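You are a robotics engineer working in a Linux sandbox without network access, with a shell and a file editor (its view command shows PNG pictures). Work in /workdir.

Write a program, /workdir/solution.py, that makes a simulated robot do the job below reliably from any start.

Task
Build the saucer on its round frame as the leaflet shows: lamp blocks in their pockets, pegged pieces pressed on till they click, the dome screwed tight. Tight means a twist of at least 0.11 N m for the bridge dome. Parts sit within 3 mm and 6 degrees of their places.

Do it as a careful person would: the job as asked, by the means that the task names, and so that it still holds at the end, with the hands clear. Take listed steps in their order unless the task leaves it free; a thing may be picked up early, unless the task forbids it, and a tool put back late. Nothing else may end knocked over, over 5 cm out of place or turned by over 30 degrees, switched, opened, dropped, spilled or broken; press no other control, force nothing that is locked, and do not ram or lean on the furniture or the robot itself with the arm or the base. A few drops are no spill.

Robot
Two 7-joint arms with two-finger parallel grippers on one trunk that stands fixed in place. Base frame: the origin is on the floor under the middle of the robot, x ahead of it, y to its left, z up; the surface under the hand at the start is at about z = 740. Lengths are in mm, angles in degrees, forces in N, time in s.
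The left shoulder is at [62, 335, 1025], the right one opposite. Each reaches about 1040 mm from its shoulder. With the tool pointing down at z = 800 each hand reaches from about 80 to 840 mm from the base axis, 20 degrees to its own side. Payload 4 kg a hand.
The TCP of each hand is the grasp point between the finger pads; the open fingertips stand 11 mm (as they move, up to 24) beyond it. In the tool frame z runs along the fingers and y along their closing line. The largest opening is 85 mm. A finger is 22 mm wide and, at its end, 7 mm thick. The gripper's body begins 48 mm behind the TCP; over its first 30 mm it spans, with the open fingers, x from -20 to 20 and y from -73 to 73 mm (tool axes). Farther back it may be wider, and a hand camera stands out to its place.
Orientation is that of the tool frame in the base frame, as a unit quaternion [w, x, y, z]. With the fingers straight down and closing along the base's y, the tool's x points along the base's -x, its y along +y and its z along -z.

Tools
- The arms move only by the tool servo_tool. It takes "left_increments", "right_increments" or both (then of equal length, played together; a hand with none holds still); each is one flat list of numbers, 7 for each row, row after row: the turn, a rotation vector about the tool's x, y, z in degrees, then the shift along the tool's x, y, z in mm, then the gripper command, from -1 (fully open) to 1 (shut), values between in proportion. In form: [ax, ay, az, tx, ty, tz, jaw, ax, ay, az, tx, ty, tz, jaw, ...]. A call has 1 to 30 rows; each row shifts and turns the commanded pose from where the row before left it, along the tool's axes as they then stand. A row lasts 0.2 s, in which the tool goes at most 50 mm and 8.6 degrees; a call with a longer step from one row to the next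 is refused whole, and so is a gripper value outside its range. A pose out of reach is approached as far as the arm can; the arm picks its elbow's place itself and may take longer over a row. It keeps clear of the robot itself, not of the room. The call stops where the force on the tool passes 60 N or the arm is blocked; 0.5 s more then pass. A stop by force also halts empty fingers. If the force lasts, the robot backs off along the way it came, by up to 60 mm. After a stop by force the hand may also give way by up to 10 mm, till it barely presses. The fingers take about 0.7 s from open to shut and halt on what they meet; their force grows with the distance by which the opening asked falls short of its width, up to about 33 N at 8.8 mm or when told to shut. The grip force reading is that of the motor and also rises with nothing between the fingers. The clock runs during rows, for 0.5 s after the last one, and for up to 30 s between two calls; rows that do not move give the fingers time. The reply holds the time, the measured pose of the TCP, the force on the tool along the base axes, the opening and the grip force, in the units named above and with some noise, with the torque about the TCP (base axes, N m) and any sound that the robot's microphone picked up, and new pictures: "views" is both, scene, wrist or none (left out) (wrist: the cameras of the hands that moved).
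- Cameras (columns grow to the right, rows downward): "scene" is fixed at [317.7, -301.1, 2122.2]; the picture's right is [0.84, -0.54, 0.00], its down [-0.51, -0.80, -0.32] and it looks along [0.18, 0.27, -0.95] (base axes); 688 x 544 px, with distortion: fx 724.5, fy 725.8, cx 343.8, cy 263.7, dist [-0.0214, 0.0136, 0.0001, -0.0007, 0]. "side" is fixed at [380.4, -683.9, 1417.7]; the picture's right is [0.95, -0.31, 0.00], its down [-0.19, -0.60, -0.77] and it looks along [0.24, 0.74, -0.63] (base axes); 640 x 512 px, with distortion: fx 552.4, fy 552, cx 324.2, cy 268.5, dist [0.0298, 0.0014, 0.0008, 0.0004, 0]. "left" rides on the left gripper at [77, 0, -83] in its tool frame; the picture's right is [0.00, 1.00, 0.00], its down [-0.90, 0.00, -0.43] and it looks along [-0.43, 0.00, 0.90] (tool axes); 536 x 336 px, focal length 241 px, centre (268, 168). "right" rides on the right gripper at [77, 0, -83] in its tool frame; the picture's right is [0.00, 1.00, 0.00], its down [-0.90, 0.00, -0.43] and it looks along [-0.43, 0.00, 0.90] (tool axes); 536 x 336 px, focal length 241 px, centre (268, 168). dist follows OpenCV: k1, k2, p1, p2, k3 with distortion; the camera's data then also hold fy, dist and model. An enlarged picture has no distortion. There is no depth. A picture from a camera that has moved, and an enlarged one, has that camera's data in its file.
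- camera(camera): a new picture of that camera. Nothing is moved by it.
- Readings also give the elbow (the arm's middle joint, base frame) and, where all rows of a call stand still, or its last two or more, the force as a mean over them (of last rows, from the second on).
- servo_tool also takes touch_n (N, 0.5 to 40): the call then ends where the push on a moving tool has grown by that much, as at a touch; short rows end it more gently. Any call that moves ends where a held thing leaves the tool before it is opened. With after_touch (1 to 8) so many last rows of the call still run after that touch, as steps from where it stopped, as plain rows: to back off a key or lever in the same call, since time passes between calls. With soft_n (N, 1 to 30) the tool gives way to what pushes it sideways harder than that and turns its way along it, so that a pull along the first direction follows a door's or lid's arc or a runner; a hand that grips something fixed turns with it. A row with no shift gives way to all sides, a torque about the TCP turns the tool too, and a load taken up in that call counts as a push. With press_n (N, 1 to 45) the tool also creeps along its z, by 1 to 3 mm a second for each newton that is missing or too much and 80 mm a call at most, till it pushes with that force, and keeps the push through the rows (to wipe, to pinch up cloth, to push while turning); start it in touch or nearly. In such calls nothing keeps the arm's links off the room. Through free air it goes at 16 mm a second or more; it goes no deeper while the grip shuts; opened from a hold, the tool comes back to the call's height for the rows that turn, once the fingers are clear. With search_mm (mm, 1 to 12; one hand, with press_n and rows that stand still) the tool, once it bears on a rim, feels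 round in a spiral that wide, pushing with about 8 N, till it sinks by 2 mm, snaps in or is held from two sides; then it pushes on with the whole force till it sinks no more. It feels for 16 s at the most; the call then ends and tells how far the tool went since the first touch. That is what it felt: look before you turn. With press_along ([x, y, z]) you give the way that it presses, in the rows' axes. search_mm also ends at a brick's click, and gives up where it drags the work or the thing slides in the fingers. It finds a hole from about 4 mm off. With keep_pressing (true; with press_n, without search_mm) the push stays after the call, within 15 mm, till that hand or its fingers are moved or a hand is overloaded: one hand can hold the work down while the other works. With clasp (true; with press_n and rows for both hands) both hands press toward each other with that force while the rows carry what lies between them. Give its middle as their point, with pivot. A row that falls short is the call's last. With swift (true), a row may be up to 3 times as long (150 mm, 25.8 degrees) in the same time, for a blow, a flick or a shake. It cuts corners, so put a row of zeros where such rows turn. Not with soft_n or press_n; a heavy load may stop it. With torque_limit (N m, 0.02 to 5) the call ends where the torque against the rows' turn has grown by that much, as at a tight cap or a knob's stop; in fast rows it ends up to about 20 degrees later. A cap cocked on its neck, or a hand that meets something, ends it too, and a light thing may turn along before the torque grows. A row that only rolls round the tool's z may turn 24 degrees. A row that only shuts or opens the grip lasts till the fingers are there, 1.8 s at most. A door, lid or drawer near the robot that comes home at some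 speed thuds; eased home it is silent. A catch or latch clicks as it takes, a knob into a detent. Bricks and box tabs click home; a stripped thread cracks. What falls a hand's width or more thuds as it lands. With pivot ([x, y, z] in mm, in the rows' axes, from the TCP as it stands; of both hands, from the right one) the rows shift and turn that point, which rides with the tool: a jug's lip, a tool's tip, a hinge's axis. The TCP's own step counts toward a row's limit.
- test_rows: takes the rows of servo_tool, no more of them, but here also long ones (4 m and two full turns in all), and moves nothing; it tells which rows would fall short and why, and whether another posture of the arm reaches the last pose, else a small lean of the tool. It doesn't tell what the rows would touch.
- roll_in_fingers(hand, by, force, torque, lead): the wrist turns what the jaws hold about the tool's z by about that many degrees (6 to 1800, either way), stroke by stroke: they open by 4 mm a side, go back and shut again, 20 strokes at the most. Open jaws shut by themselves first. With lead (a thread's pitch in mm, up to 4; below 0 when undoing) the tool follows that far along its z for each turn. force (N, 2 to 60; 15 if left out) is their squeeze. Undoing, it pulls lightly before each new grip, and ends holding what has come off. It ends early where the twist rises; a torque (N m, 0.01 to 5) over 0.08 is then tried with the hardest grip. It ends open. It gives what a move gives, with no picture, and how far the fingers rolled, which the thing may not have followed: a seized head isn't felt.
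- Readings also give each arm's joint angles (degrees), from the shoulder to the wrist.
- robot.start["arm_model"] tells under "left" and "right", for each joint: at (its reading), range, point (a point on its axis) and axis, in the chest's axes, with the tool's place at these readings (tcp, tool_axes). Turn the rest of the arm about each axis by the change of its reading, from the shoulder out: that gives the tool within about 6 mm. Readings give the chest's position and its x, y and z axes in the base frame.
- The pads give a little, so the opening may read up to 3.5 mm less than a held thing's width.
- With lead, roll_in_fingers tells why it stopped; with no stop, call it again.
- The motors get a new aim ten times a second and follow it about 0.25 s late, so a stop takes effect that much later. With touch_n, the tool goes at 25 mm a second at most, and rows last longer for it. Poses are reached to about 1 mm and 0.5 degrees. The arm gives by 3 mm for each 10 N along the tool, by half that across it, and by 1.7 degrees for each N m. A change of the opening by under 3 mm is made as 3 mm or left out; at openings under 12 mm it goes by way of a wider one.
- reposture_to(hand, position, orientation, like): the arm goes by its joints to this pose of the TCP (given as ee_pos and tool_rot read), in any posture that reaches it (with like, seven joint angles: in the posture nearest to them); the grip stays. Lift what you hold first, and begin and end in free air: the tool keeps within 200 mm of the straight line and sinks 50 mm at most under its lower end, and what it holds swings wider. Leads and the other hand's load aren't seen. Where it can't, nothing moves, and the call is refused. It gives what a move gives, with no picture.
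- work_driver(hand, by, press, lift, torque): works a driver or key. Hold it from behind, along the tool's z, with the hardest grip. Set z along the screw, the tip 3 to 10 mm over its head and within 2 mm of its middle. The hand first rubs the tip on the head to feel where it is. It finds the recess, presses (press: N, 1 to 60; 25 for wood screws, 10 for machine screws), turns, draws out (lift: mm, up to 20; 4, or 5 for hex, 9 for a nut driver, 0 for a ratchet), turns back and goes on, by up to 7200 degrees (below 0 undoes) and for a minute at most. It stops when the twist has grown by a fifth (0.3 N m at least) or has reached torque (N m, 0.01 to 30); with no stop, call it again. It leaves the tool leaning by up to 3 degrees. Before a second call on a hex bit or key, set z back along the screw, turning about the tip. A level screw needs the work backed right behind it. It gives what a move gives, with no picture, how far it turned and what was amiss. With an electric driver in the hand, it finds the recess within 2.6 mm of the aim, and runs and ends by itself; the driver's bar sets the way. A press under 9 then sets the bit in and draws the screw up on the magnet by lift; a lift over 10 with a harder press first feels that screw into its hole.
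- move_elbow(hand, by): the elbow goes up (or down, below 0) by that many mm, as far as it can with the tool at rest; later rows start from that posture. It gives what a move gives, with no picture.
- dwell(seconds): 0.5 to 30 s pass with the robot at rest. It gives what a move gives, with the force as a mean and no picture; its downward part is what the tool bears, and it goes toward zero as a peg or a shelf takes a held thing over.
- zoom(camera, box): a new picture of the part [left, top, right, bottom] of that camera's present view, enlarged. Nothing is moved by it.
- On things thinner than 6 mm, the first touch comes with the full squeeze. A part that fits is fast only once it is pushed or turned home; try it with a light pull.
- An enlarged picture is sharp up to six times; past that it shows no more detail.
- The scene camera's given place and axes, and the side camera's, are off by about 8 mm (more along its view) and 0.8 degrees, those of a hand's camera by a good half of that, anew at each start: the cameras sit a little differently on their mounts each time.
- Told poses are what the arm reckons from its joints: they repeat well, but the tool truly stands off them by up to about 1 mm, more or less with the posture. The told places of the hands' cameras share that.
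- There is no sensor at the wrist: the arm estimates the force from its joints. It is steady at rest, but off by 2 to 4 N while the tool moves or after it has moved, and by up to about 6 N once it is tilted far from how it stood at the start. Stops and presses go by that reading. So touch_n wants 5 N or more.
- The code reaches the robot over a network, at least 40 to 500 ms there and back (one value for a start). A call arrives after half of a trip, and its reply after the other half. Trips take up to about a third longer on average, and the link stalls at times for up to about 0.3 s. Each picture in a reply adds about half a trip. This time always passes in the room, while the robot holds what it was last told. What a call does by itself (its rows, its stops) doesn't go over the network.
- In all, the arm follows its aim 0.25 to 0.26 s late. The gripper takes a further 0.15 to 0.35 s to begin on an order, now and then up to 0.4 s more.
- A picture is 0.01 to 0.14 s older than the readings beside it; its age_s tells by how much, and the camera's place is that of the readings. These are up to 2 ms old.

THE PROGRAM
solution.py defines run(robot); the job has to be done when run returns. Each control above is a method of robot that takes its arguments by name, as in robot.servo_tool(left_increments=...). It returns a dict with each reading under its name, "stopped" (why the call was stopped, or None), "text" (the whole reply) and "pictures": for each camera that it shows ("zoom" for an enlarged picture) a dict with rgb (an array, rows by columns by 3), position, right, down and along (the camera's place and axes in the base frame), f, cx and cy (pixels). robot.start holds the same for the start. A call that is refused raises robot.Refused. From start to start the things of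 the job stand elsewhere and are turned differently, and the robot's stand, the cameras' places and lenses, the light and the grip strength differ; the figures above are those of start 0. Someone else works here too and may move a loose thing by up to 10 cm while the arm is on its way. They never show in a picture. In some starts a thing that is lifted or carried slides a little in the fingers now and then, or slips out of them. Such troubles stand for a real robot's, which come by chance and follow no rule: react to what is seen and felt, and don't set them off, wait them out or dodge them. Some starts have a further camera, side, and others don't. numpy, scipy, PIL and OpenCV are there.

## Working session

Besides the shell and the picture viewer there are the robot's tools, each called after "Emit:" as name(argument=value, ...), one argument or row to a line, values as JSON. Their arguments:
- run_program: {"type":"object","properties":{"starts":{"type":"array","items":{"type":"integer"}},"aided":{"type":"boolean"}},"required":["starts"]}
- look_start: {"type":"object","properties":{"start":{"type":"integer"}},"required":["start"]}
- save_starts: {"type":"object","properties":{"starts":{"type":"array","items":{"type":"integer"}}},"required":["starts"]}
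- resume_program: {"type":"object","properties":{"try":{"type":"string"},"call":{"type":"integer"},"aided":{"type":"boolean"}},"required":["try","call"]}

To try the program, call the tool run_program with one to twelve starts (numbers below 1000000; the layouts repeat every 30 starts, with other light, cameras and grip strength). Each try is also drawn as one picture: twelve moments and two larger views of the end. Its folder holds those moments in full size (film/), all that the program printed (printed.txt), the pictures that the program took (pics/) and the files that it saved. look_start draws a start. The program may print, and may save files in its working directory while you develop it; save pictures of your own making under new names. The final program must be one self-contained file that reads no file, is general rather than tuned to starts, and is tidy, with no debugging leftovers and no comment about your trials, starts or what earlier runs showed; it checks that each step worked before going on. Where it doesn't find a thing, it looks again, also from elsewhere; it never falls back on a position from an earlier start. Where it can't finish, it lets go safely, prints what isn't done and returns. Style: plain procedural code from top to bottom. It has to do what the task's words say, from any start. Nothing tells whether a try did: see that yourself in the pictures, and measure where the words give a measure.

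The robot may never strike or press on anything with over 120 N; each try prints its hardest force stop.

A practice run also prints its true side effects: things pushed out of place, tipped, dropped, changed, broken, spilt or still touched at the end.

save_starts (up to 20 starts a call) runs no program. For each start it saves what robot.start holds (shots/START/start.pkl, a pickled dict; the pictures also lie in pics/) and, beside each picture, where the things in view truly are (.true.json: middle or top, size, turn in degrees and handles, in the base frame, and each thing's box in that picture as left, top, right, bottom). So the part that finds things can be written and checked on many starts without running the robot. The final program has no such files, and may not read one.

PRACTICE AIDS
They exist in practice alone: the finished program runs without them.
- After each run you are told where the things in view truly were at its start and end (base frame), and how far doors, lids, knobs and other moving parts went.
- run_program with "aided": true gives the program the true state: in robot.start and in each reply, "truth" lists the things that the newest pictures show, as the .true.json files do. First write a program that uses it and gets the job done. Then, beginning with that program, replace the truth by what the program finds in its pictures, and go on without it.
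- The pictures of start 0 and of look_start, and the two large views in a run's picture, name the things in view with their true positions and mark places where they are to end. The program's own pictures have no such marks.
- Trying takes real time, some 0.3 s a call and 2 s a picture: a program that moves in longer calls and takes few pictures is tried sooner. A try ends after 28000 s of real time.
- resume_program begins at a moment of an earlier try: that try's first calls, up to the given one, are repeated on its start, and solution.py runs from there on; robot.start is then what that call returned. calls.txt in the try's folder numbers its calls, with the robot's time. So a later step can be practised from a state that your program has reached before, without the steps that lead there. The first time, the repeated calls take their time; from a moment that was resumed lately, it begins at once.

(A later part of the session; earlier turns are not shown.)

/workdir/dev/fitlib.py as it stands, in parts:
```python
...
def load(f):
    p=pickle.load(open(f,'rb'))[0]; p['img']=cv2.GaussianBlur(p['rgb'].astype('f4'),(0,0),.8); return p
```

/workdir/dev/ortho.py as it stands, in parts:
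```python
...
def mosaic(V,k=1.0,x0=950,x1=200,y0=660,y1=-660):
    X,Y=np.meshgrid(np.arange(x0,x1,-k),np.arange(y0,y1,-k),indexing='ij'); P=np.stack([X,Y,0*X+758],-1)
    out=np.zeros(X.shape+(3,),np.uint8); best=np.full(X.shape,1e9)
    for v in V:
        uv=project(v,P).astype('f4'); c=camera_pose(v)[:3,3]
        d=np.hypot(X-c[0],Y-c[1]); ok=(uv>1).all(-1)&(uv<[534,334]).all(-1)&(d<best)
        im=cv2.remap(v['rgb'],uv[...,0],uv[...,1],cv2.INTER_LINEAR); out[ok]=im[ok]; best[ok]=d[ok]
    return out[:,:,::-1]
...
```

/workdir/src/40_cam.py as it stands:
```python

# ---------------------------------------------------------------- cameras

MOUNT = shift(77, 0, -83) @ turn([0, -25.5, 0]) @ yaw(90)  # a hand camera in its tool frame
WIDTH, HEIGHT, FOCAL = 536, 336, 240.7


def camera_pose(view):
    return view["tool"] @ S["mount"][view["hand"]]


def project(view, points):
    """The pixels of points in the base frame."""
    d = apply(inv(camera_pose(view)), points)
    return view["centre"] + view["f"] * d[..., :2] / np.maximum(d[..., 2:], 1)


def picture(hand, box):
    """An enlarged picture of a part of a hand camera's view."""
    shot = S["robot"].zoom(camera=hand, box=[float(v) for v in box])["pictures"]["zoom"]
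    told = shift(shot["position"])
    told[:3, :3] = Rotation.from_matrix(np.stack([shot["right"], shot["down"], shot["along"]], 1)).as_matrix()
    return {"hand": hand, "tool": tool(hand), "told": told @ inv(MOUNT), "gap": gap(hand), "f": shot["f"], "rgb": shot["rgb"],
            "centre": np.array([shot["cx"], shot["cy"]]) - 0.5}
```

```bash
cd /workdir; cat dev/fitlib.py dev/ortho.py dev/tile.py; wc dev/*.py; ls runs/009_start18 runs/009_start18/pics | head -50; cat shots/0/pics/*.true.json 2>/dev/null | head -60; ls shots/0 shots/0/pics
```

```text
import sys; sys.path.insert(0,'dev')
from ba import *
def tri(obs):
    A=np.zeros((3,3)); b=np.zeros(3)
    for p,m,(u,v) in obs:
        c,R=cam(p,m); d=R@np.array([(u+.5-p['cx'])/p['f'],(v+.5-p['cy'])/p['f'],1]); d/=np.linalg.norm(d)
        M=np.eye(3)-np.outer(d,d); A+=M; b+=M@c
    return np.linalg.solve(A,b)
def C(c,r,n=24,a0=0,a1=360):
    a=np.radians(a0+(a1-a0)*(np.arange(n)+.5)/n); P=np.c_[c[0]+r*np.cos(a),c[1]+r*np.sin(a),np.full(n,c[2])]
    return np.c_[P,-np.sin(a),np.cos(a),0*a]
def Ln(a,b,n=10):
    a,b=np.array(a,float),np.array(b,float); s=((np.arange(n)+1)/(n+1))[:,None]
    return np.c_[a+s*(b-a),np.tile((b-a)/np.linalg.norm(b-a),(n,1))]
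def pol(r,a,z=0): return np.array([r*np.cos(np.radians(a)),r*np.sin(np.radians(a)),z])
def place(E,t,rv):
    R=Rot.from_rotvec(rv,degrees=True).as_matrix(); return np.c_[E[:,:3]@R.T+t,E[:,3:]@R.T]
def fit(model,par,vs,ms,free=None,Ls=(6,4,2,1.5),thr=8,draw=None,scale=1):
    keys=[k for k in par if free is None or k in free]
    x=np.array([par[k] for k in keys],float)
    def E(x,i): 
        q=dict(par); q.update(zip(keys,x)); return model(q,cam(vs[i],ms[i])[0])
    for L in Ls:
        M=[]
        for i,p in enumerate(vs):
            e=E(x,i); uv=proj(p,ms[i],e[:,:3]); t=proj(p,ms[i],e[:,:3]+.01*e[:,3:])-uv; n=t[:,::-1]*[1,-1]; n/=np.linalg.norm(n,axis=1)[:,None]
            off,st=edges(p['img'],uv,n,L); M.append((uv+n*off[:,None],n,(st>thr)&(abs(off)<L-.3)))
        x0=x.copy()
        f=lambda x:np.concatenate([(((proj(p,ms[i],E(x,i)[:,:3])-M[i][0])*M[i][1]).sum(1))[M[i][2]] for i,p in enumerate(vs)]+[(x-x0)*.05])
        r=least_squares(f,x,loss='cauchy',f_scale=max(.3,L/5)); x=r.x
    out=dict(par); out.update(zip(keys,x))
    print('med',np.round(np.median(abs(r.fun)),2),len(r.fun),{k:float(np.round(out[k],2)) for k in keys})
    if draw:
        ims=[]
        for i,p in enumerate(vs):
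            im=cv2.resize(p['rgb'][:,:,::-1],None,fx=scale,fy=scale).copy()
            for u,v in proj(p,ms[i],E(x,i)[:,:3]): cv2.circle(im,(int(((u+.5)*scale-.5)*16),int(((v+.5)*scale-.5)*16)),14,(255,0,255),-1,cv2.LINE_AA,4)
            ims.append(im)
        h=max(i.shape[0] for i in ims)
        cv2.imwrite(draw,np.hstack([np.pad(i,((0,h-i.shape[0]),(0,0),(0,0))) for i in ims]))
    return out
m7,ms7,zf,dots=pickle.load(open('dev/ba7.pkl','rb'))
def load(f):
    p=pickle.load(open(f,'rb'))[0]; p['img']=cv2.GaussianBlur(p['rgb'].astype('f4'),(0,0),.8); return p
import pickle,sys,glob
exec(''.join(open(f).read() for f in ['src/10_geom.py','src/20_arm.py','src/30_move.py','src/40_cam.py']))
S['mount']={h:MOUNT for h in HANDS}
def mosaic(V,k=1.0,x0=950,x1=200,y0=660,y1=-660):
    X,Y=np.meshgrid(np.arange(x0,x1,-k),np.arange(y0,y1,-k),indexing='ij'); P=np.stack([X,Y,0*X+758],-1)
    out=np.zeros(X.shape+(3,),np.uint8); best=np.full(X.shape,1e9)
    for v in V:
        uv=project(v,P).astype('f4'); c=camera_pose(v)[:3,3]
        d=np.hypot(X-c[0],Y-c[1]); ok=(uv>1).all(-1)&(uv<[534,334]).all(-1)&(d<best)
        im=cv2.remap(v['rgb'],uv[...,0],uv[...,1],cv2.INTER_LINEAR); out[ok]=im[ok]; best[ok]=d[ok]
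    return out[:,:,::-1]
if __name__=='__main__':
    ims=[mosaic(pickle.load(open(f'runs/009_start{s}/survey.pkl','rb')),1.0,860,240,-150,-580) for s in (18,20,22,23,26,4,5,21,28,29,15,11)]
    cv2.imwrite('v/a.png',np.vstack([np.hstack(ims[k:k+4]) for k in(0,4,8)]))
import sys, cv2, numpy as np
out, cols, *fs = sys.argv[1:]
cols=int(cols)
ims=[cv2.imread(f) for f in fs]
H=max(i.shape[0] for i in ims); W=max(i.shape[1] for i in ims)
rows=(len(ims)+cols-1)//cols
m=np.zeros((rows*H,cols*W,3),np.uint8)
for k,i in enumerate(ims):
    y,x=k//cols*H,k%cols*W
    m[y:y+i.shape[0],x:x+i.shape[1]]=i
cv2.imwrite(out,m)
   70   191  4103 dev/ba.py
   77   527  3604 dev/base.py
   23    60  1672 dev/f1.py
   21    60  1432 dev/f2.py
   17    53  1587 dev/f3.py
   26    77  1934 dev/f4.py
   52   146  3780 dev/f5.py
   44   135  2457 dev/fitlib.py
    5    16   219 dev/geo.py
   31    95  1866 dev/kin.py
   16   109   793 dev/main_survey.py
   14    42   919 dev/ortho.py
    9    20   531 dev/t1.py
   11    36   349 dev/tile.py
  416  1567 25246 total
runs/009_start18:
calls.txt
film
film.png
pics
printed.txt
solution.py
survey.pkl

runs/009_start18/pics:
000_left.json
000_left.png
000_right.json
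000_right.png
000_scene.json
000_scene.png
000_side.json
000_side.png
003_zoom.json
003_zoom.png
004_zoom.json
004_zoom.png
006_zoom.json
006_zoom.png
007_zoom.json
007_zoom.png
010_zoom.json
010_zoom.png
011_zoom.json
011_zoom.png
015_zoom.json
015_zoom.png
016_zoom.json
016_zoom.png
018_zoom.json
018_zoom.png
019_zoom.json
019_zoom.png
022_zoom.json
022_zoom.png
023_zoom.json
023_zoom.png
{"time_s": 0.0, "things": [{"name": "window lamp block", "centre": [469.0, 439.0, 744.0], "size": [24.0, 9.0, 13.0], "yaw": 80.0, "tilt": 90, "foot_top_z": [740.0, 749.0], "box": [316, 91, 335, 103]}, {"name": "window lamp block", "centre": [466.0, -70.0, 744.0], "size": [24.0, 9.0, 13.0], "yaw": 56.0, "tilt": 90, "foot_top_z": [740.0, 749.0]}, {"name": "window lamp block", "centre": [459.0, 154.0, 744.0], "size": [24.0, 9.0, 13.0], "yaw": 37.0, "tilt": 90, "foot_top_z": [740.0, 749.0], "box": [115, 80, 136, 100]}, {"name": "window lamp block", "centre": [498.0, 73.0, 756.0], "size": [24.0, 9.0, 13.0], "yaw": -156.0, "tilt": 0, "foot_top_z": [750.0, 763.0], "box": [61, 109, 83, 128]}, {"name": "window lamp block", "centre": [483.0, -9.0, 756.0], "size": [24.0, 9.0, 13.0], "yaw": -59.0, "tilt": 0, "foot_top_z": [750.0, 763.0], "box": [0, 101, 22, 116]}, {"name": "window lamp block", "centre": [517.0, 159.0, 756.0], "size": [24.0, 9.0, 13.0], "yaw": -134.0, "tilt": 0, "foot_top_z": [750.0, 763.0], "box": [124, 123, 145, 140]}, {"name": "bridge tower", "centre": [688.0, -330.0, 768.0], "size": [54.0, 53.0, 37.0], "yaw": 158.0, "tilt": 0, "foot_top_z": [750.0, 787.0]}, {"name": "red hatch deck panel", "centre": [638.0, 274.0, 757.0], "size": [93.0, 87.0, 15.0], "yaw": -126.0, "tilt": 0, "foot_top_z": [750.0, 765.0], "box": [188, 182, 251, 213]}, {"name": "yellow hatch deck panel", "centre":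 [535.0, 413.0, 757.0], "size": [56.0, 108.0, 15.0], "yaw": 178.0, "tilt": 0, "foot_top_z": [750.0, 765.0], "box": [269, 124, 341, 161]}, {"name": "blue hatch deck panel", "centre": [790.0, 458.0, 757.0], "size": [96.0, 76.0, 15.0], "yaw": 88.0, "tilt": 11, "foot_top_z": [740.0, 775.0], "box": [296, 250, 345, 276]}, {"name": "green hatch deck panel", "centre": [642.0, 480.0, 757.0], "size": [96.0, 76.0, 15.0], "yaw": 106.0, "tilt": 0, "foot_top_z": [750.0, 765.0], "box": [311, 180, 369, 226]}, {"name": "orange hatch deck panel", "centre": [731.0, 270.0, 757.0], "size": [56.0, 108.0, 15.0], "yaw": 8.0, "tilt": 0, "foot_top_z": [750.0, 765.0], "box": [195, 229, 252, 254]}, {"name": "black hatch deck panel", "centre": [502.0, 271.0, 757.0], "size": [93.0, 87.0, 15.0], "yaw": 73.0, "tilt": 0, "foot_top_z": [750.0, 765.0], "box": [175, 83, 237, 151]}, {"name": "purple band hull piece", "centre": [774.0, -177.0, 764.0], "size": [65.0, 109.0, 28.0], "yaw": 90.0, "tilt": 0, "foot_top_z": [750.0, 778.0], "box": [0, 241, 11, 277]}, {"name": "white band hull piece", "centre": [539.0, -155.0, 764.0], "size": [117.0, 55.0, 28.0], "yaw": 87.0, "tilt": 0, "foot_top_z": [750.0, 778.0]}, {"name": "teal band hull piece", "centre": [637.0, -155.0, 764.0], "size": [65.0, 109.0, 28.0], "yaw": -22.0, "tilt": 0, "foot_top_z": [750.0, 778.0]}]}{"time_s": 0.0, "things": [{"name": "window lamp block", "centre": [469.0, 439.0, 744.0], "size": [24.0, 9.0, 13.0], "yaw": 80.0, "tilt": 90, "foot_top_z": [740.0, 749.0]}, {"name": "window lamp block", "centre": [466.0, -70.0, 744.0], "size": [24.0, 9.0, 13.0], "yaw": 56.0, "tilt": 90, "foot_top_z": [740.0, 749.0], "box": [275, 50, 295, 70]}, {"name": "window lamp block", "centre": [459.0, 154.0, 744.0], "size": [24.0, 9.0, 13.0], "yaw": 37.0, "tilt": 90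, "foot_top_z": [740.0, 749.0], "box": [451, 45, 471, 67]}, {"name": "window lamp block", "centre": [498.0, 73.0, 756.0], "size": [24.0, 9.0, 13.0], "yaw": -156.0, "tilt": 0, "foot_top_z": [750.0, 763.0], "box": [387, 78, 402, 99]}, {"name": "window lamp block", "centre": [483.0, -9.0, 756.0], "size": [24.0, 9.0, 13.0], "yaw": -59.0, "tilt": 0, "foot_top_z": [750.0, 763.0], "box": [322, 68, 344, 84]}, {"name": "window lamp block", "centre": [517.0, 159.0, 756.0], "size": [24.0, 9.0, 13.0], "yaw": -134.0, "tilt": 0, "foot_top_z": [750.0, 763.0], "box": [445, 95, 466, 113]}, {"name": "bridge tower", "centre": [688.0, -330.0, 768.0], "size": [54.0, 53.0, 37.0], "yaw": 158.0, "tilt": 0, "foot_top_z": [750.0, 787.0], "box": [92, 193, 140, 233]}, {"name": "red hatch deck panel", "centre": [638.0, 274.0, 757.0], "size": [93.0, 87.0, 15.0], "yaw": -126.0, "tilt": 0, "foot_top_z": [750.0, 765.0], "box": [461, 163, 536, 197]}, {"name": "yellow hatch deck panel", "centre": [535.0, 413.0, 757.0], "size": [56.0, 108.0, 15.0], "yaw": 178.0, "tilt": 0, "foot_top_z": [750.0, 765.0]}, {"name": "blue hatch deck panel", "centre": [790.0, 458.0, 757.0], "size": [96.0, 76.0, 15.0], "yaw": 88.0, "tilt": 11, "foot_top_z": [740.0, 775.0]}, {"name": "green hatch deck panel", "centre": [642.0, 480.0, 757.0], "size": [96.0, 76.0, 15.0], "yaw": 106.0, "tilt": 0, "foot_top_z": [750.0, 765.0]}, {"name": "orange hatch deck panel", "centre": [731.0, 270.0, 757.0], "size": [56.0, 108.0, 15.0], "yaw": 8.0, "tilt": 0, "foot_top_z": [750.0, 765.0], "box": [442, 216, 509, 244]}, {"name": "black hatch deck panel", "centre": [502.0, 271.0, 757.0], "size": [93.0, 87.0, 15.0], "yaw": 73.0, "tilt": 0, "foot_top_z": [750.0, 765.0], "box": [511, 55, 536, 126]}, {"name": "purple band hull piece", "centre": [774.0,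 -177.0, 764.0], "size": [65.0, 109.0, 28.0], "yaw": 90.0, "tilt": 0, "foot_top_z": [750.0, 778.0], "box": [199, 222, 237, 278]}, {"name": "white band hull piece", "centre": [539.0, -155.0, 764.0], "size": [117.0, 55.0, 28.0], "yaw": 87.0, "tilt": 0, "foot_top_z": [750.0, 778.0], "box": [174, 97, 265, 143]}, {"name": "teal band hull piece", "centre": [637.0, -155.0, 764.0], "size": [65.0, 109.0, 28.0], "yaw": -22.0, "tilt": 0, "foot_top_z": [750.0, 778.0], "box": [185, 165, 264, 204]}]}{"time_s": 0.0, "things": [{"name": "window lamp block", "centre": [469.0, 439.0, 744.0], "size": [24.0, 9.0, 13.0], "yaw": 80.0, "tilt": 90, "foot_top_z": [740.0, 749.0], "box": [203, 153, 213, 167]}, {"name": "window lamp block", "centre": [466.0, -70.0, 744.0], "size": [24.0, 9.0, 13.0], "yaw": 56.0, "tilt": 90, "foot_top_z": [740.0, 749.0]}, {"name": "window lamp block", "centre": [459.0, 154.0, 744.0], "size": [24.0, 9.0, 13.0], "yaw": 37.0, "tilt": 90, "foot_top_z": [740.0, 749.0], "box": [269, 262, 279, 275]}, {"name": "window lamp block", "centre": [498.0, 73.0, 756.0], "size": [24.0, 9.0, 13.0], "yaw": -156.0, "tilt": 0, "foot_top_z": [750.0, 763.0], "box": [306, 283, 316, 296]}, {"name": "window lamp block", "centre": [483.0, -9.0, 756.0], "size": [24.0, 9.0, 13.0], "yaw": -59.0, "tilt": 0, "foot_top_z": [750.0, 763.0], "box": [321, 322, 328, 330]}, {"name": "window lamp block", "centre": [517.0, 159.0, 756.0], "size": [24.0, 9.0, 13.0], "yaw": -134.0, "tilt": 0, "foot_top_z": [750.0, 763.0], "box": [293, 243, 300, 256]}, {"name": "bridge tower", "centre": [688.0, -330.0, 768.0], "size": [54.0, 53.0, 37.0], "yaw": 158.0, "tilt": 0, "foot_top_z": [750.0, 787.0], "box": [497, 391, 530, 422]}, {"name": "red hatch deck panel", "centre": [638.0, 274.0, 757.0], "size": [93.0, 87.0, 15.0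], "yaw": -126.0, "tilt": 0, "foot_top_z": [750.0, 765.0], "box": [296, 156, 336, 198]}, {"name": "yellow hatch deck panel", "centre": [535.0, 413.0, 757.0], "size": [56.0, 108.0, 15.0], "yaw": 178.0, "tilt": 0, "foot_top_z": [750.0, 765.0], "box": [221, 129, 261, 171]}, {"name": "blue hatch deck panel", "centre": [790.0, 458.0, 757.0], "size": [96.0, 76.0, 15.0], "yaw": 88.0, "tilt": 11, "foot_top_z": [740.0, 775.0], "box": [315, 57, 340, 98]}, {"name": "green hatch deck panel", "centre": [642.0, 480.0, 757.0], "size": [96.0, 76.0, 15.0], "yaw": 106.0, "tilt": 0, "foot_top_z": [750.0, 765.0], "box": [246, 93, 295, 120]}, {"name": "orange hatch deck panel", "centre": [731.0, 270.0, 757.0], "size": [56.0, 108.0, 15.0], "yaw": 8.0, "tilt": 0, "foot_top_z": [750.0, 765.0], "box": [335, 132, 374, 175]}, {"name": "black hatch deck panel", "centre": [502.0, 271.0, 757.0], "size": [93.0, 87.0, 15.0], "yaw": 73.0, "tilt": 0, "foot_top_z": [750.0, 765.0], "box": [245, 187, 281, 234]}, {"name": "purple band hull piece", "centre": [774.0, -177.0, 764.0], "size": [65.0, 109.0, 28.0], "yaw": 90.0, "tilt": 0, "foot_top_z": [750.0, 778.0], "box": [469, 299, 529, 333]}, {"name": "white band hull piece", "centre": [539.0, -155.0, 764.0], "size": [117.0, 55.0, 28.0], "yaw": 87.0, "tilt": 0, "foot_top_z": [750.0, 778.0], "box": [384, 353, 413, 401]}, {"name": "teal band hull piece", "centre": [637.0, -155.0, 764.0], "size": [65.0, 109.0, 28.0], "yaw": -22.0, "tilt": 0, "foot_top_z": [750.0, 778.0], "box": [418, 319, 457, 372]}]}{"time_s": 0.0, "things": [{"name": "window lamp block", "centre": [469.0, 439.0, 744.0], "size": [24.0, 9.0, 13.0], "yaw": 80.0, "tilt": 90, "foot_top_z": [740.0, 749.0], "box": [206, 196, 212, 204]}, {"name": "window lamp block", "centre": [466.0, -70.0, 744.0], "size":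 [24.0, 9.0, 13.0], "yaw": 56.0, "tilt": 90, "foot_top_z": [740.0, 749.0], "box": [249, 349, 262, 365]}, {"name": "window lamp block", "centre": [459.0, 154.0, 744.0], "size": [24.0, 9.0, 13.0], "yaw": 37.0, "tilt": 90, "foot_top_z": [740.0, 749.0], "box": [220, 269, 233, 281]}, {"name": "window lamp block", "centre": [498.0, 73.0, 756.0], "size": [24.0, 9.0, 13.0], "yaw": -156.0, "tilt": 0, "foot_top_z": [750.0, 763.0], "box": [248, 286, 262, 299]}, {"name": "window lamp block", "centre": [483.0, -9.0, 756.0], "size": [24.0, 9.0, 13.0], "yaw": -59.0, "tilt": 0, "foot_top_z": [750.0, 763.0], "box": [250, 318, 264, 332]}, {"name": "window lamp block", "centre": [517.0, 159.0, 756.0], "size": [24.0, 9.0, 13.0], "yaw": -134.0, "tilt": 0, "foot_top_z": [750.0, 763.0], "box": [250, 257, 260, 269]}, {"name": "bridge tower", "centre": [688.0, -330.0, 768.0], "size": [54.0, 53.0, 37.0], "yaw": 158.0, "tilt": 0, "foot_top_z": [750.0, 787.0], "box": [437, 420, 482, 471]}, {"name": "red hatch deck panel", "centre": [638.0, 274.0, 757.0], "size": [93.0, 87.0, 15.0], "yaw": -126.0, "tilt": 0, "foot_top_z": [750.0, 765.0], "box": [284, 207, 309, 235]}, {"name": "yellow hatch deck panel", "centre": [535.0, 413.0, 757.0], "size": [56.0, 108.0, 15.0], "yaw": 178.0, "tilt": 0, "foot_top_z": [750.0, 765.0], "box": [224, 183, 252, 209]}, {"name": "blue hatch deck panel", "centre": [790.0, 458.0, 757.0], "size": [96.0, 76.0, 15.0], "yaw": 88.0, "tilt": 11, "foot_top_z": [740.0, 775.0], "box": [328, 160, 348, 181]}, {"name": "green hatch deck panel", "centre": [642.0, 480.0, 757.0], "size": [96.0, 76.0, 15.0], "yaw": 106.0, "tilt": 0, "foot_top_z": [750.0, 765.0], "box": [260, 168, 272, 181]}, {"name": "orange hatch deck panel", "centre": [731.0, 270.0, 757.0], "size": [56.0, 108.0, 15.0], "yaw":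 8.0, "tilt": 0, "foot_top_z": [750.0, 765.0], "box": [323, 199, 356, 228]}, {"name": "black hatch deck panel", "centre": [502.0, 271.0, 757.0], "size": [93.0, 87.0, 15.0], "yaw": 73.0, "tilt": 0, "foot_top_z": [750.0, 765.0], "box": [212, 219, 257, 249]}, {"name": "purple band hull piece", "centre": [774.0, -177.0, 764.0], "size": [65.0, 109.0, 28.0], "yaw": 90.0, "tilt": 0, "foot_top_z": [750.0, 778.0], "box": [420, 334, 497, 372]}, {"name": "white band hull piece", "centre": [539.0, -155.0, 764.0], "size": [117.0, 55.0, 28.0], "yaw": 87.0, "tilt": 0, "foot_top_z": [750.0, 778.0], "box": [293, 345, 333, 414]}, {"name": "teal band hull piece", "centre": [637.0, -155.0, 764.0], "size": [65.0, 109.0, 28.0], "yaw": -22.0, "tilt": 0, "foot_top_z": [750.0, 778.0], "box": [353, 332, 396, 396]}]}shots/0:
pics
start.pkl

shots/0/pics:
000_left.json
000_left.png
000_left.true.json
000_right.json
000_right.png
000_right.true.json
000_scene.json
000_scene.png
000_scene.true.json
000_side.json
000_side.png
000_side.true.json
```

View /workdir/start0/pics/000_side.png

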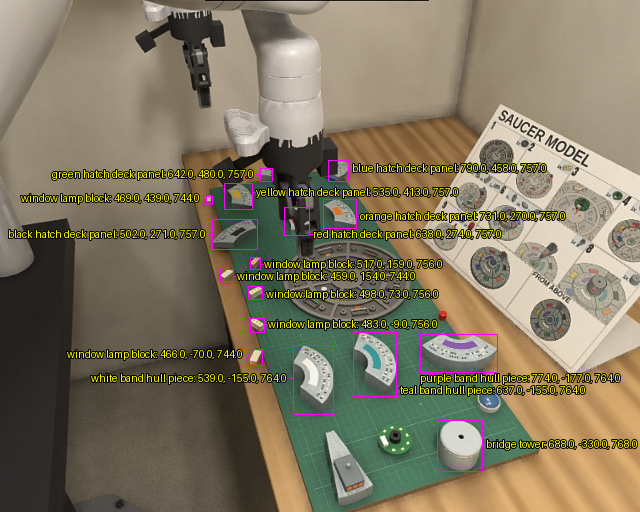

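```bash
cd /workdir; cat > dev/m1.py <<'E'
import sys; sys.path.insert(0,'dev')
from ortho import *
s=sys.argv[1]
V=pickle.load(open(f'runs/009_start{s}/survey.pkl','rb'))
cv2.imwrite('v/a.png',mosaic(V,0.9,900,230,600,-600))
E
python dev/m1.py 18; cat dev/ba.py | head -80; cat dev/f5.py; ls runs/004_start7 runs/005_start7 runs/006_start7 runs/007_start7
```

```text
import numpy as np, cv2, pickle
from scipy.optimize import least_squares
from scipy.spatial.transform import Rotation as Rot
from scipy import ndimage as ndi
views=[pickle.load(open(f'runs/005_start7/frame{i}.pkl','rb')) for i in range(5)]+[pickle.load(open('runs/004_start7/frame.pkl','rb'))]
def cam(p,m):
    R=np.stack([p['right'],p['down'],p['along']],1); u,_,vt=np.linalg.svd(R); R=u@vt
    return p['position']+R@m[:3], R@Rot.from_rotvec(m[3:6],degrees=True).as_matrix()
def proj(p,m,X):
    c,R=cam(p,m); d=(X-c)@R
    return np.stack([p['cx']+p['f']*d[...,0]/d[...,2]-.5,p['cy']+p['f']*d[...,1]/d[...,2]-.5],-1)
def hit(p,m,u,v,z):
    c,R=cam(p,m); d=R@np.array([(u+.5-p['cx'])/p['f'],(v+.5-p['cy'])/p['f'],1]); return c+d*(z-c[2])/d[2]
def edges(img,uv,n,L):
    s=np.arange(-L-1,L+1.01,.5)
    g=uv[:,None]+n[:,None]*s[None,:,None]
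    v=cv2.remap(img,g[...,0].astype('f4'),g[...,1].astype('f4'),cv2.INTER_CUBIC,borderMode=cv2.BORDER_REPLICATE)
    d=np.linalg.norm(v[:,2:]-v[:,:-2],axis=2); s=s[1:-1]
    k=np.argmax(d[:,1:-1],1)+1; i=np.arange(len(k))
    a,b,c=d[i,k-1],d[i,k],d[i,k+1]
    off=s[k]+.5*np.clip(.5*(a-c)/np.minimum(a-2*b+c,-1e-6),-1,1)
    ok=(uv>3).all(1)&(uv<np.array(img.shape[1::-1])-4).all(1)
    return off,b*ok
def circ(c,r,n=32,a0=0,a1=360):
    a=np.radians(np.linspace(a0,a1,n,endpoint=False)); return np.c_[c[0]+r*np.cos(a),c[1]+r*np.sin(a),np.full(n,c[2])]
for p in views: p['img']=cv2.GaussianBlur(p['rgb'].astype('f4'),(0,0),.8)
if __name__=='__main__':
    pix=dict(green=(349,202),blue=(691,202),yellow=(845,482),red=(707,728),black=(338,726),orange=(198,480),white=(468,313),purple=(713,541),teal=(372,620))
    m=np.zeros(6)
    X=np.array([hit(views[0],m,*pix[k],755) for k in pix])
    # coarse centroids
    obs=[]
    for vi,p in enumerate(views):
        for j,k in enumerate(pix):
            if k in('red','black'): continue
            col=views[0]['img'][pix[k][1],pix[k][0]]
            u=proj(p,m,X[j])
            if not(30<u[0]<p['rgb'].shape[1]-30 and 30<u[1]<p['rgb'].shape[0]-30): continue
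            if k=='white': continue
            ch=p['img']/p['img'].sum(2,keepdims=True).clip(1); mk=np.linalg.norm(ch-col/col.sum(),axis=2)<.05
            lab,n=ndi.label(ndi.binary_opening(mk,iterations=2)); best=None
            for l in range(1,n+1):
                yy,xx=np.nonzero(lab==l)
                if 300<len(yy)<3500:
                    c=np.array([xx.mean(),yy.mean()])
                    if np.linalg.norm(c-u)<70: obs.append((vi,j,c))
    def res(x): 
        XX=np.c_[x[7:].reshape(-1,2),np.full(9,x[6])]
        return np.r_[np.concatenate([proj(views[v],x[:6],XX[j])-c for v,j,c in obs]),(XX[:,:2]-X[:,:2]).ravel()*1e-3]
    r=least_squares(res,np.r_[m,755,X[:,:2].ravel()],loss='soft_l1'); x=r.x
    print(len(obs),np.round(x[:7],2),np.median(abs(r.fun)))
    XX=np.c_[x[7:].reshape(-1,2),np.full(9,x[6])]
    for j,k in enumerate(pix):
        if k in('red','black','white'): XX[j]=hit(views[0],x[:6],*pix[k],x[6])
    x=np.r_[x[:7],XX[:,:2].ravel(),5.,np.zeros(6*len(views))]
    def model(x): return np.concatenate([circ([*x[7+2*j:9+2*j],x[6]],x[25]) for j in range(9)])
    def mv(x,i): return x[:6]+x[26+6*i:32+6*i]
    for L in (7,4,2,2):
        M=[]
        for i,p in enumerate(views):
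            P=model(x); uv=proj(p,mv(x,i),P); t=np.roll(uv.reshape(9,-1,2),1,1)-np.roll(uv.reshape(9,-1,2),-1,1); t=t.reshape(-1,2); n=t[:,::-1]*[1,-1]; n/=np.linalg.norm(n,axis=1)[:,None]
            off,st=edges(p['img'],uv,n,L); M.append((uv+n*off[:,None],n,st>10))
        def res(x):
            P=model(x)
            return np.concatenate([(((proj(p,mv(x,i),P)-M[i][0])*M[i][1]).sum(1))[M[i][2]] for i,p in enumerate(views)]+[(x[26:].reshape(-1,6)*[2,2,2,10,10,10]).ravel()*.3])
        r=least_squares(res,x,loss='cauchy',f_scale=.4); x=r.x
        print(np.round(x[:7],2),x[25],np.median(abs(r.fun)))
    print(np.round(x[26:].reshape(-1,6),2))
    print(np.round(x[7:25].reshape(-1,2),2))
    pickle.dump((x[:6],[mv(x,i) for i in range(len(views))],x[6],dict(zip(pix,x[7:25].reshape(-1,2)))),open('dev/ba7.pkl','wb'))
from fitlib import *
np.set_printoptions(precision=2,suppress=True)
M=[m7]*3
def V(d,n): return [load(f'runs/{d}_start7/{n}{i}.pkl') for i in range(3)]
def RT(q): return Rot.from_euler('xyz',[q.get('rx',0),q.get('ry',0),q.get('yaw',0)],degrees=True),np.array([q['x'],q['y'],q['z']])
def PL(q,E): r,t=RT(q); return place(E,t,r.as_rotvec(degrees=True))
def loc(q,cc): r,t=RT(q); return r.inv().apply(cc-t)
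def poly(p,n=8): return np.concatenate([Ln(p[i],p[(i+1)%len(p)],n) for i in range(len(p))])
def rect(x0,x1,w,z,n=8): return poly([[x0,-w,z],[x1,-w,z],[x1,w,z],[x0,w,z]],n)
def az(c): return np.degrees(np.arctan2(c[1],c[0]))
def sil(c,r,z0,z1,n=6):
    d=np.degrees(np.arccos(min(1,r/np.hypot(*c[:2])))); return np.concatenate([Ln(pol(r,az(c)+s*d,z0),pol(r,az(c)+s*d,z1),n) for s in(1,-1)])
def near(c,r,z,n=16): return C([0,0,z],r,n,az(c)-60,az(c)+60)
def far(c,r,z,n=16): return C([0,0,z],r,n,az(c)+110,az(c)+250)
# wedge
v=V('006','wedge')
def wedge(q,cc):
    a=q['a']; s=-1
    E=[C([0,0,q['h0']],q['ri'],6,-a,a), Ln(pol(q['ri'],-a,q['h0']),pol(q['ri'],-a,0)),Ln(pol(q['ro'],-a,q['h3']),pol(q['ro'],-a,0)),Ln(pol(q['ri'],-a,0),pol(q['ro'],-a,0),20)]
    rs=np.linspace(q['ri'],q['ro'],4)
    for i in range(3): E+=[Ln(pol(rs[i],-a,q[f'h{i}']),pol(rs[i+1],-a,q[f'h{i+1}']))]
    E+=[Ln(pol(rs[0],a,q['h0']),pol(rs[1],a,q['h1'])),rect(q['b0'],q['b1'],q['bw'],q['bh']),C([q['px'],0,q['ph']],1.25,12)]
    return PL(q,np.concatenate(E))
tip=np.array([448.2,-428.2,786]); peg=np.array([435.94,-490.43,787.06]); yaw=az(peg-tip)
q=dict(x=0,y=0,z=0,yaw=yaw,rx=0,ry=12,ri=28,ro=117,a=11.5,h0=28,h1=26.5,h2=24,h3=19.5,b0=76,b1=112,bw=11.5,bh=33,px=94,ph=41)
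t=tip-RT(q)[0].apply([27.4,0,28]); q.update(x=t[0],y=t[1],z=t[2])
q=fit(wedge,q,v,M,free=['x','y','z','yaw','rx','ry'],Ls=(12,10,8,5))
q=fit(wedge,q,v,M,free=[k for k in q if k not in('ri',)],Ls=(10,8,6,4,3,2,1.5),draw='v/a.png')
v=V('006','board')
def board(q,cc):
    c=loc(q,cc)
    E=[C([0,0,q['h']],q['r'],40),C([0,0,q['hh']],q['hr'],24),C([0,0,q['hh']],q['hi'],16),rect(q['c0'],q['c1'],q['cw'],q['ch'],5)]
    E+=[place(rect(q['lr']-q['la'],q['lr']+q['la'],q['lb'],q['lh'],2),[0,0,0],[0,0,a]) for a in (0,45,90,135,-45,-90,-135)]
    return PL(q,np.concatenate(E))
yaw=az(np.array([446.17-440.55,-366.29+381.66]))
q=dict(x=446.17,y=-366.29,z=750,yaw=yaw,h=9.5,r=23,hh=19,hr=8,hi=3.4,c0=-20,c1=-13,cw=7,ch=15,lr=17.7,la=1.5,lb=2,lh=10.6)
q=fit(board,q,v,M,free=[k for k in q if k not in('z',)],Ls=(8,6,4,3,2,1.5),draw='v/b.png')
ims=[cv2.imread('v/a.png'),cv2.imread('v/b.png')]
v=V('006','tower')
f=lambda q,cc:(lambda c:PL(q,np.concatenate([C([0,0,q['h']],q['r1'],40),C([0,0,q['h']],q['ri'],16),near(c,q['r'],q['h2'])]+([sil(c,q['r'],2,30),near(c,q['r'],0)] if np.hypot(*c[:2])>60 else []))))(loc(q,cc))
q=fit(f,dict(x=609.58,y=-446.2,z=750,h=36.7,r1=25.3,ri=3.5,r=26.8,h2=35.2),v,M,Ls=(5,3,2,1.5))
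v=V('006','beacon')[1:]
f=lambda q,cc:(lambda c:PL(q,np.concatenate([C([0,0,q['h']],q['r1'],24),near(c,q['r'],q['h2']),sil(c,q['r'],1,10),near(c,q['r'],0)])))(loc(q,cc))
q=fit(f,dict(x=758.56,y=-245.56,z=740,h=12.3,r1=5.5,r=6.3,h2=11.5),v,M,Ls=(8,5,3,2,1.5),draw='v/a.png')
v=V('006','dome')[1:]
f=lambda q,cc:(lambda c:PL(q,np.concatenate([near(c,q['r1'],q['h1']),near(c,q['r'],q['h']),sil(c,q['r'],1,9),near(c,q['r'],0)])))(loc(q,cc))
q=fit(f,dict(x=735.95,y=-309.5,z=740,h=10,r1=14.5,r=15.5,h1=10.5),v,M,free=['x','y','h','r','r1'],Ls=(10,8,5,3,2,1.5),draw='v/b.png')
ims.append(np.hstack([cv2.imread('v/a.png')[:,:536],cv2.imread('v/b.png')]))
v=V('006','lamp')
f=lambda q,cc:PL(q,np.concatenate([rect(-q['l'],q['l'],q['w'],q['h'])]+[C([s*q['d'],0,q['h']],q['r'],12) for s in(-1,0,1)]))
q=fit(f,dict(x=398.5,y=-64.5,z=750,yaw=-3,l=12,w=4.5,h=12,d=7,r=2.1),v,M,Ls=(5,3,2,1.5))
cv2.imwrite('v/a.png',np.vstack(ims))
runs/004_start7:
calls.txt
film
film.png
frame.pkl
frame.png
leaf.pkl
leaf.png
pics
printed.txt
solution.py

runs/005_start7:
calls.txt
film
film.png
frame0.pkl
frame0.png
frame1.pkl
frame1.png
frame2.pkl
frame2.png
frame3.pkl
frame3.png
frame4.pkl
frame4.png
parts.pkl
parts.png
pics
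printed.txt
solution.py

runs/006_start7:
beacon0.pkl
beacon0.png
beacon1.pkl
beacon1.png
beacon2.pkl
beacon2.png
board0.pkl
board0.png
board1.pkl
board1.png
board2.pkl
board2.png
calls.txt
dome0.pkl
dome0.png
dome1.pkl
dome1.png
dome2.pkl
dome2.png
film
film.png
lamp0.pkl
lamp0.png
lamp1.pkl
lamp1.png
lamp2.pkl
lamp2.png
pics
printed.txt
solution.py
teal0.pkl
teal0.png
teal1.pkl
teal1.png
teal2.pkl
teal2.png
tower0.pkl
tower0.png
tower1.pkl
tower1.png
tower2.pkl
tower2.png
wedge0.pkl
wedge0.png
wedge1.pkl
wedge1.png
wedge2.pkl
wedge2.png

runs/007_start7:
calls.txt
film
film.png
pics
printed.txt
red0.pkl
red0.png
red1.pkl
red1.png
red2.pkl
red2.png
solution.py
```

View /workdir/v/a.png

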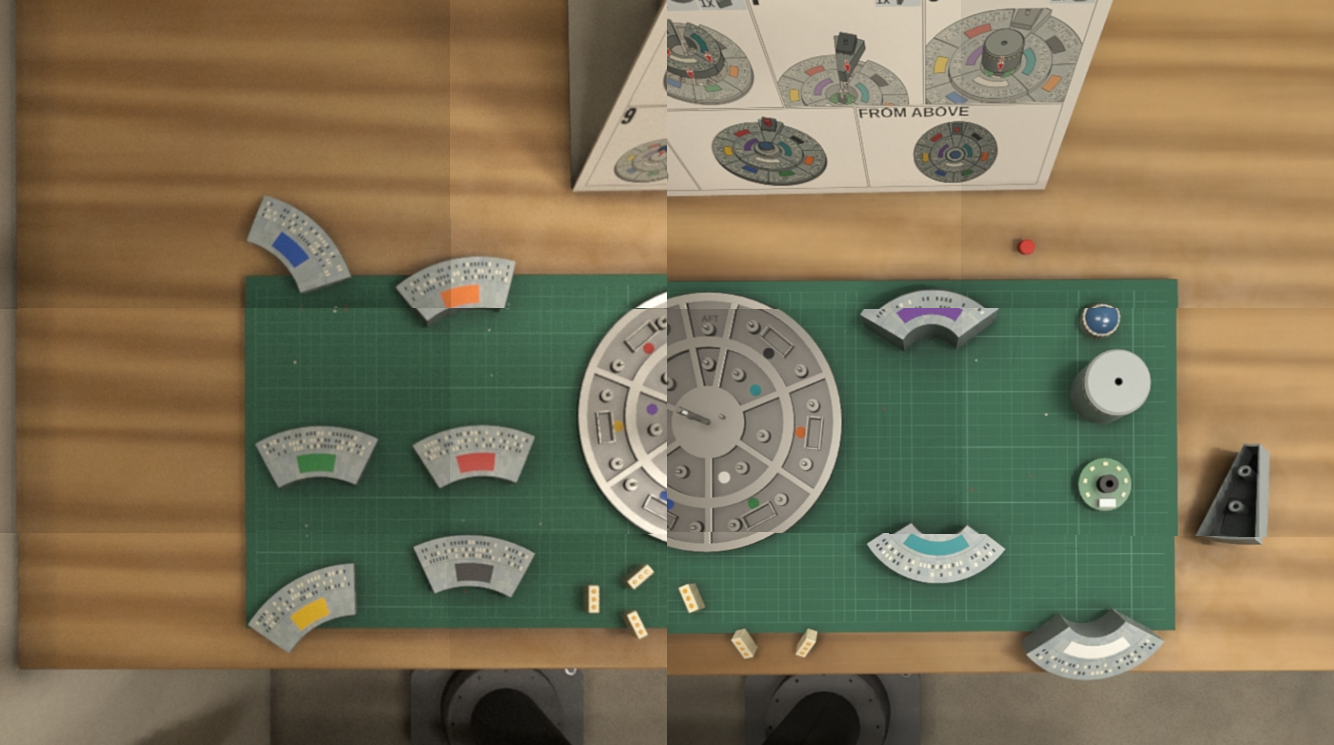

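```bash
cd /workdir; R=runs/006_start7; python dev/tile.py v/a.png 3 $R/wedge0.png $R/wedge1.png $R/wedge2.png $R/board0.png $R/board1.png $R/dome1.png $R/teal1.png $R/lamp1.png runs/007_start7/red1.png; python -c "
import cv2;print(cv2.imread('v/a.png').shape)"
```

```text
(1008, 1608, 3)
```

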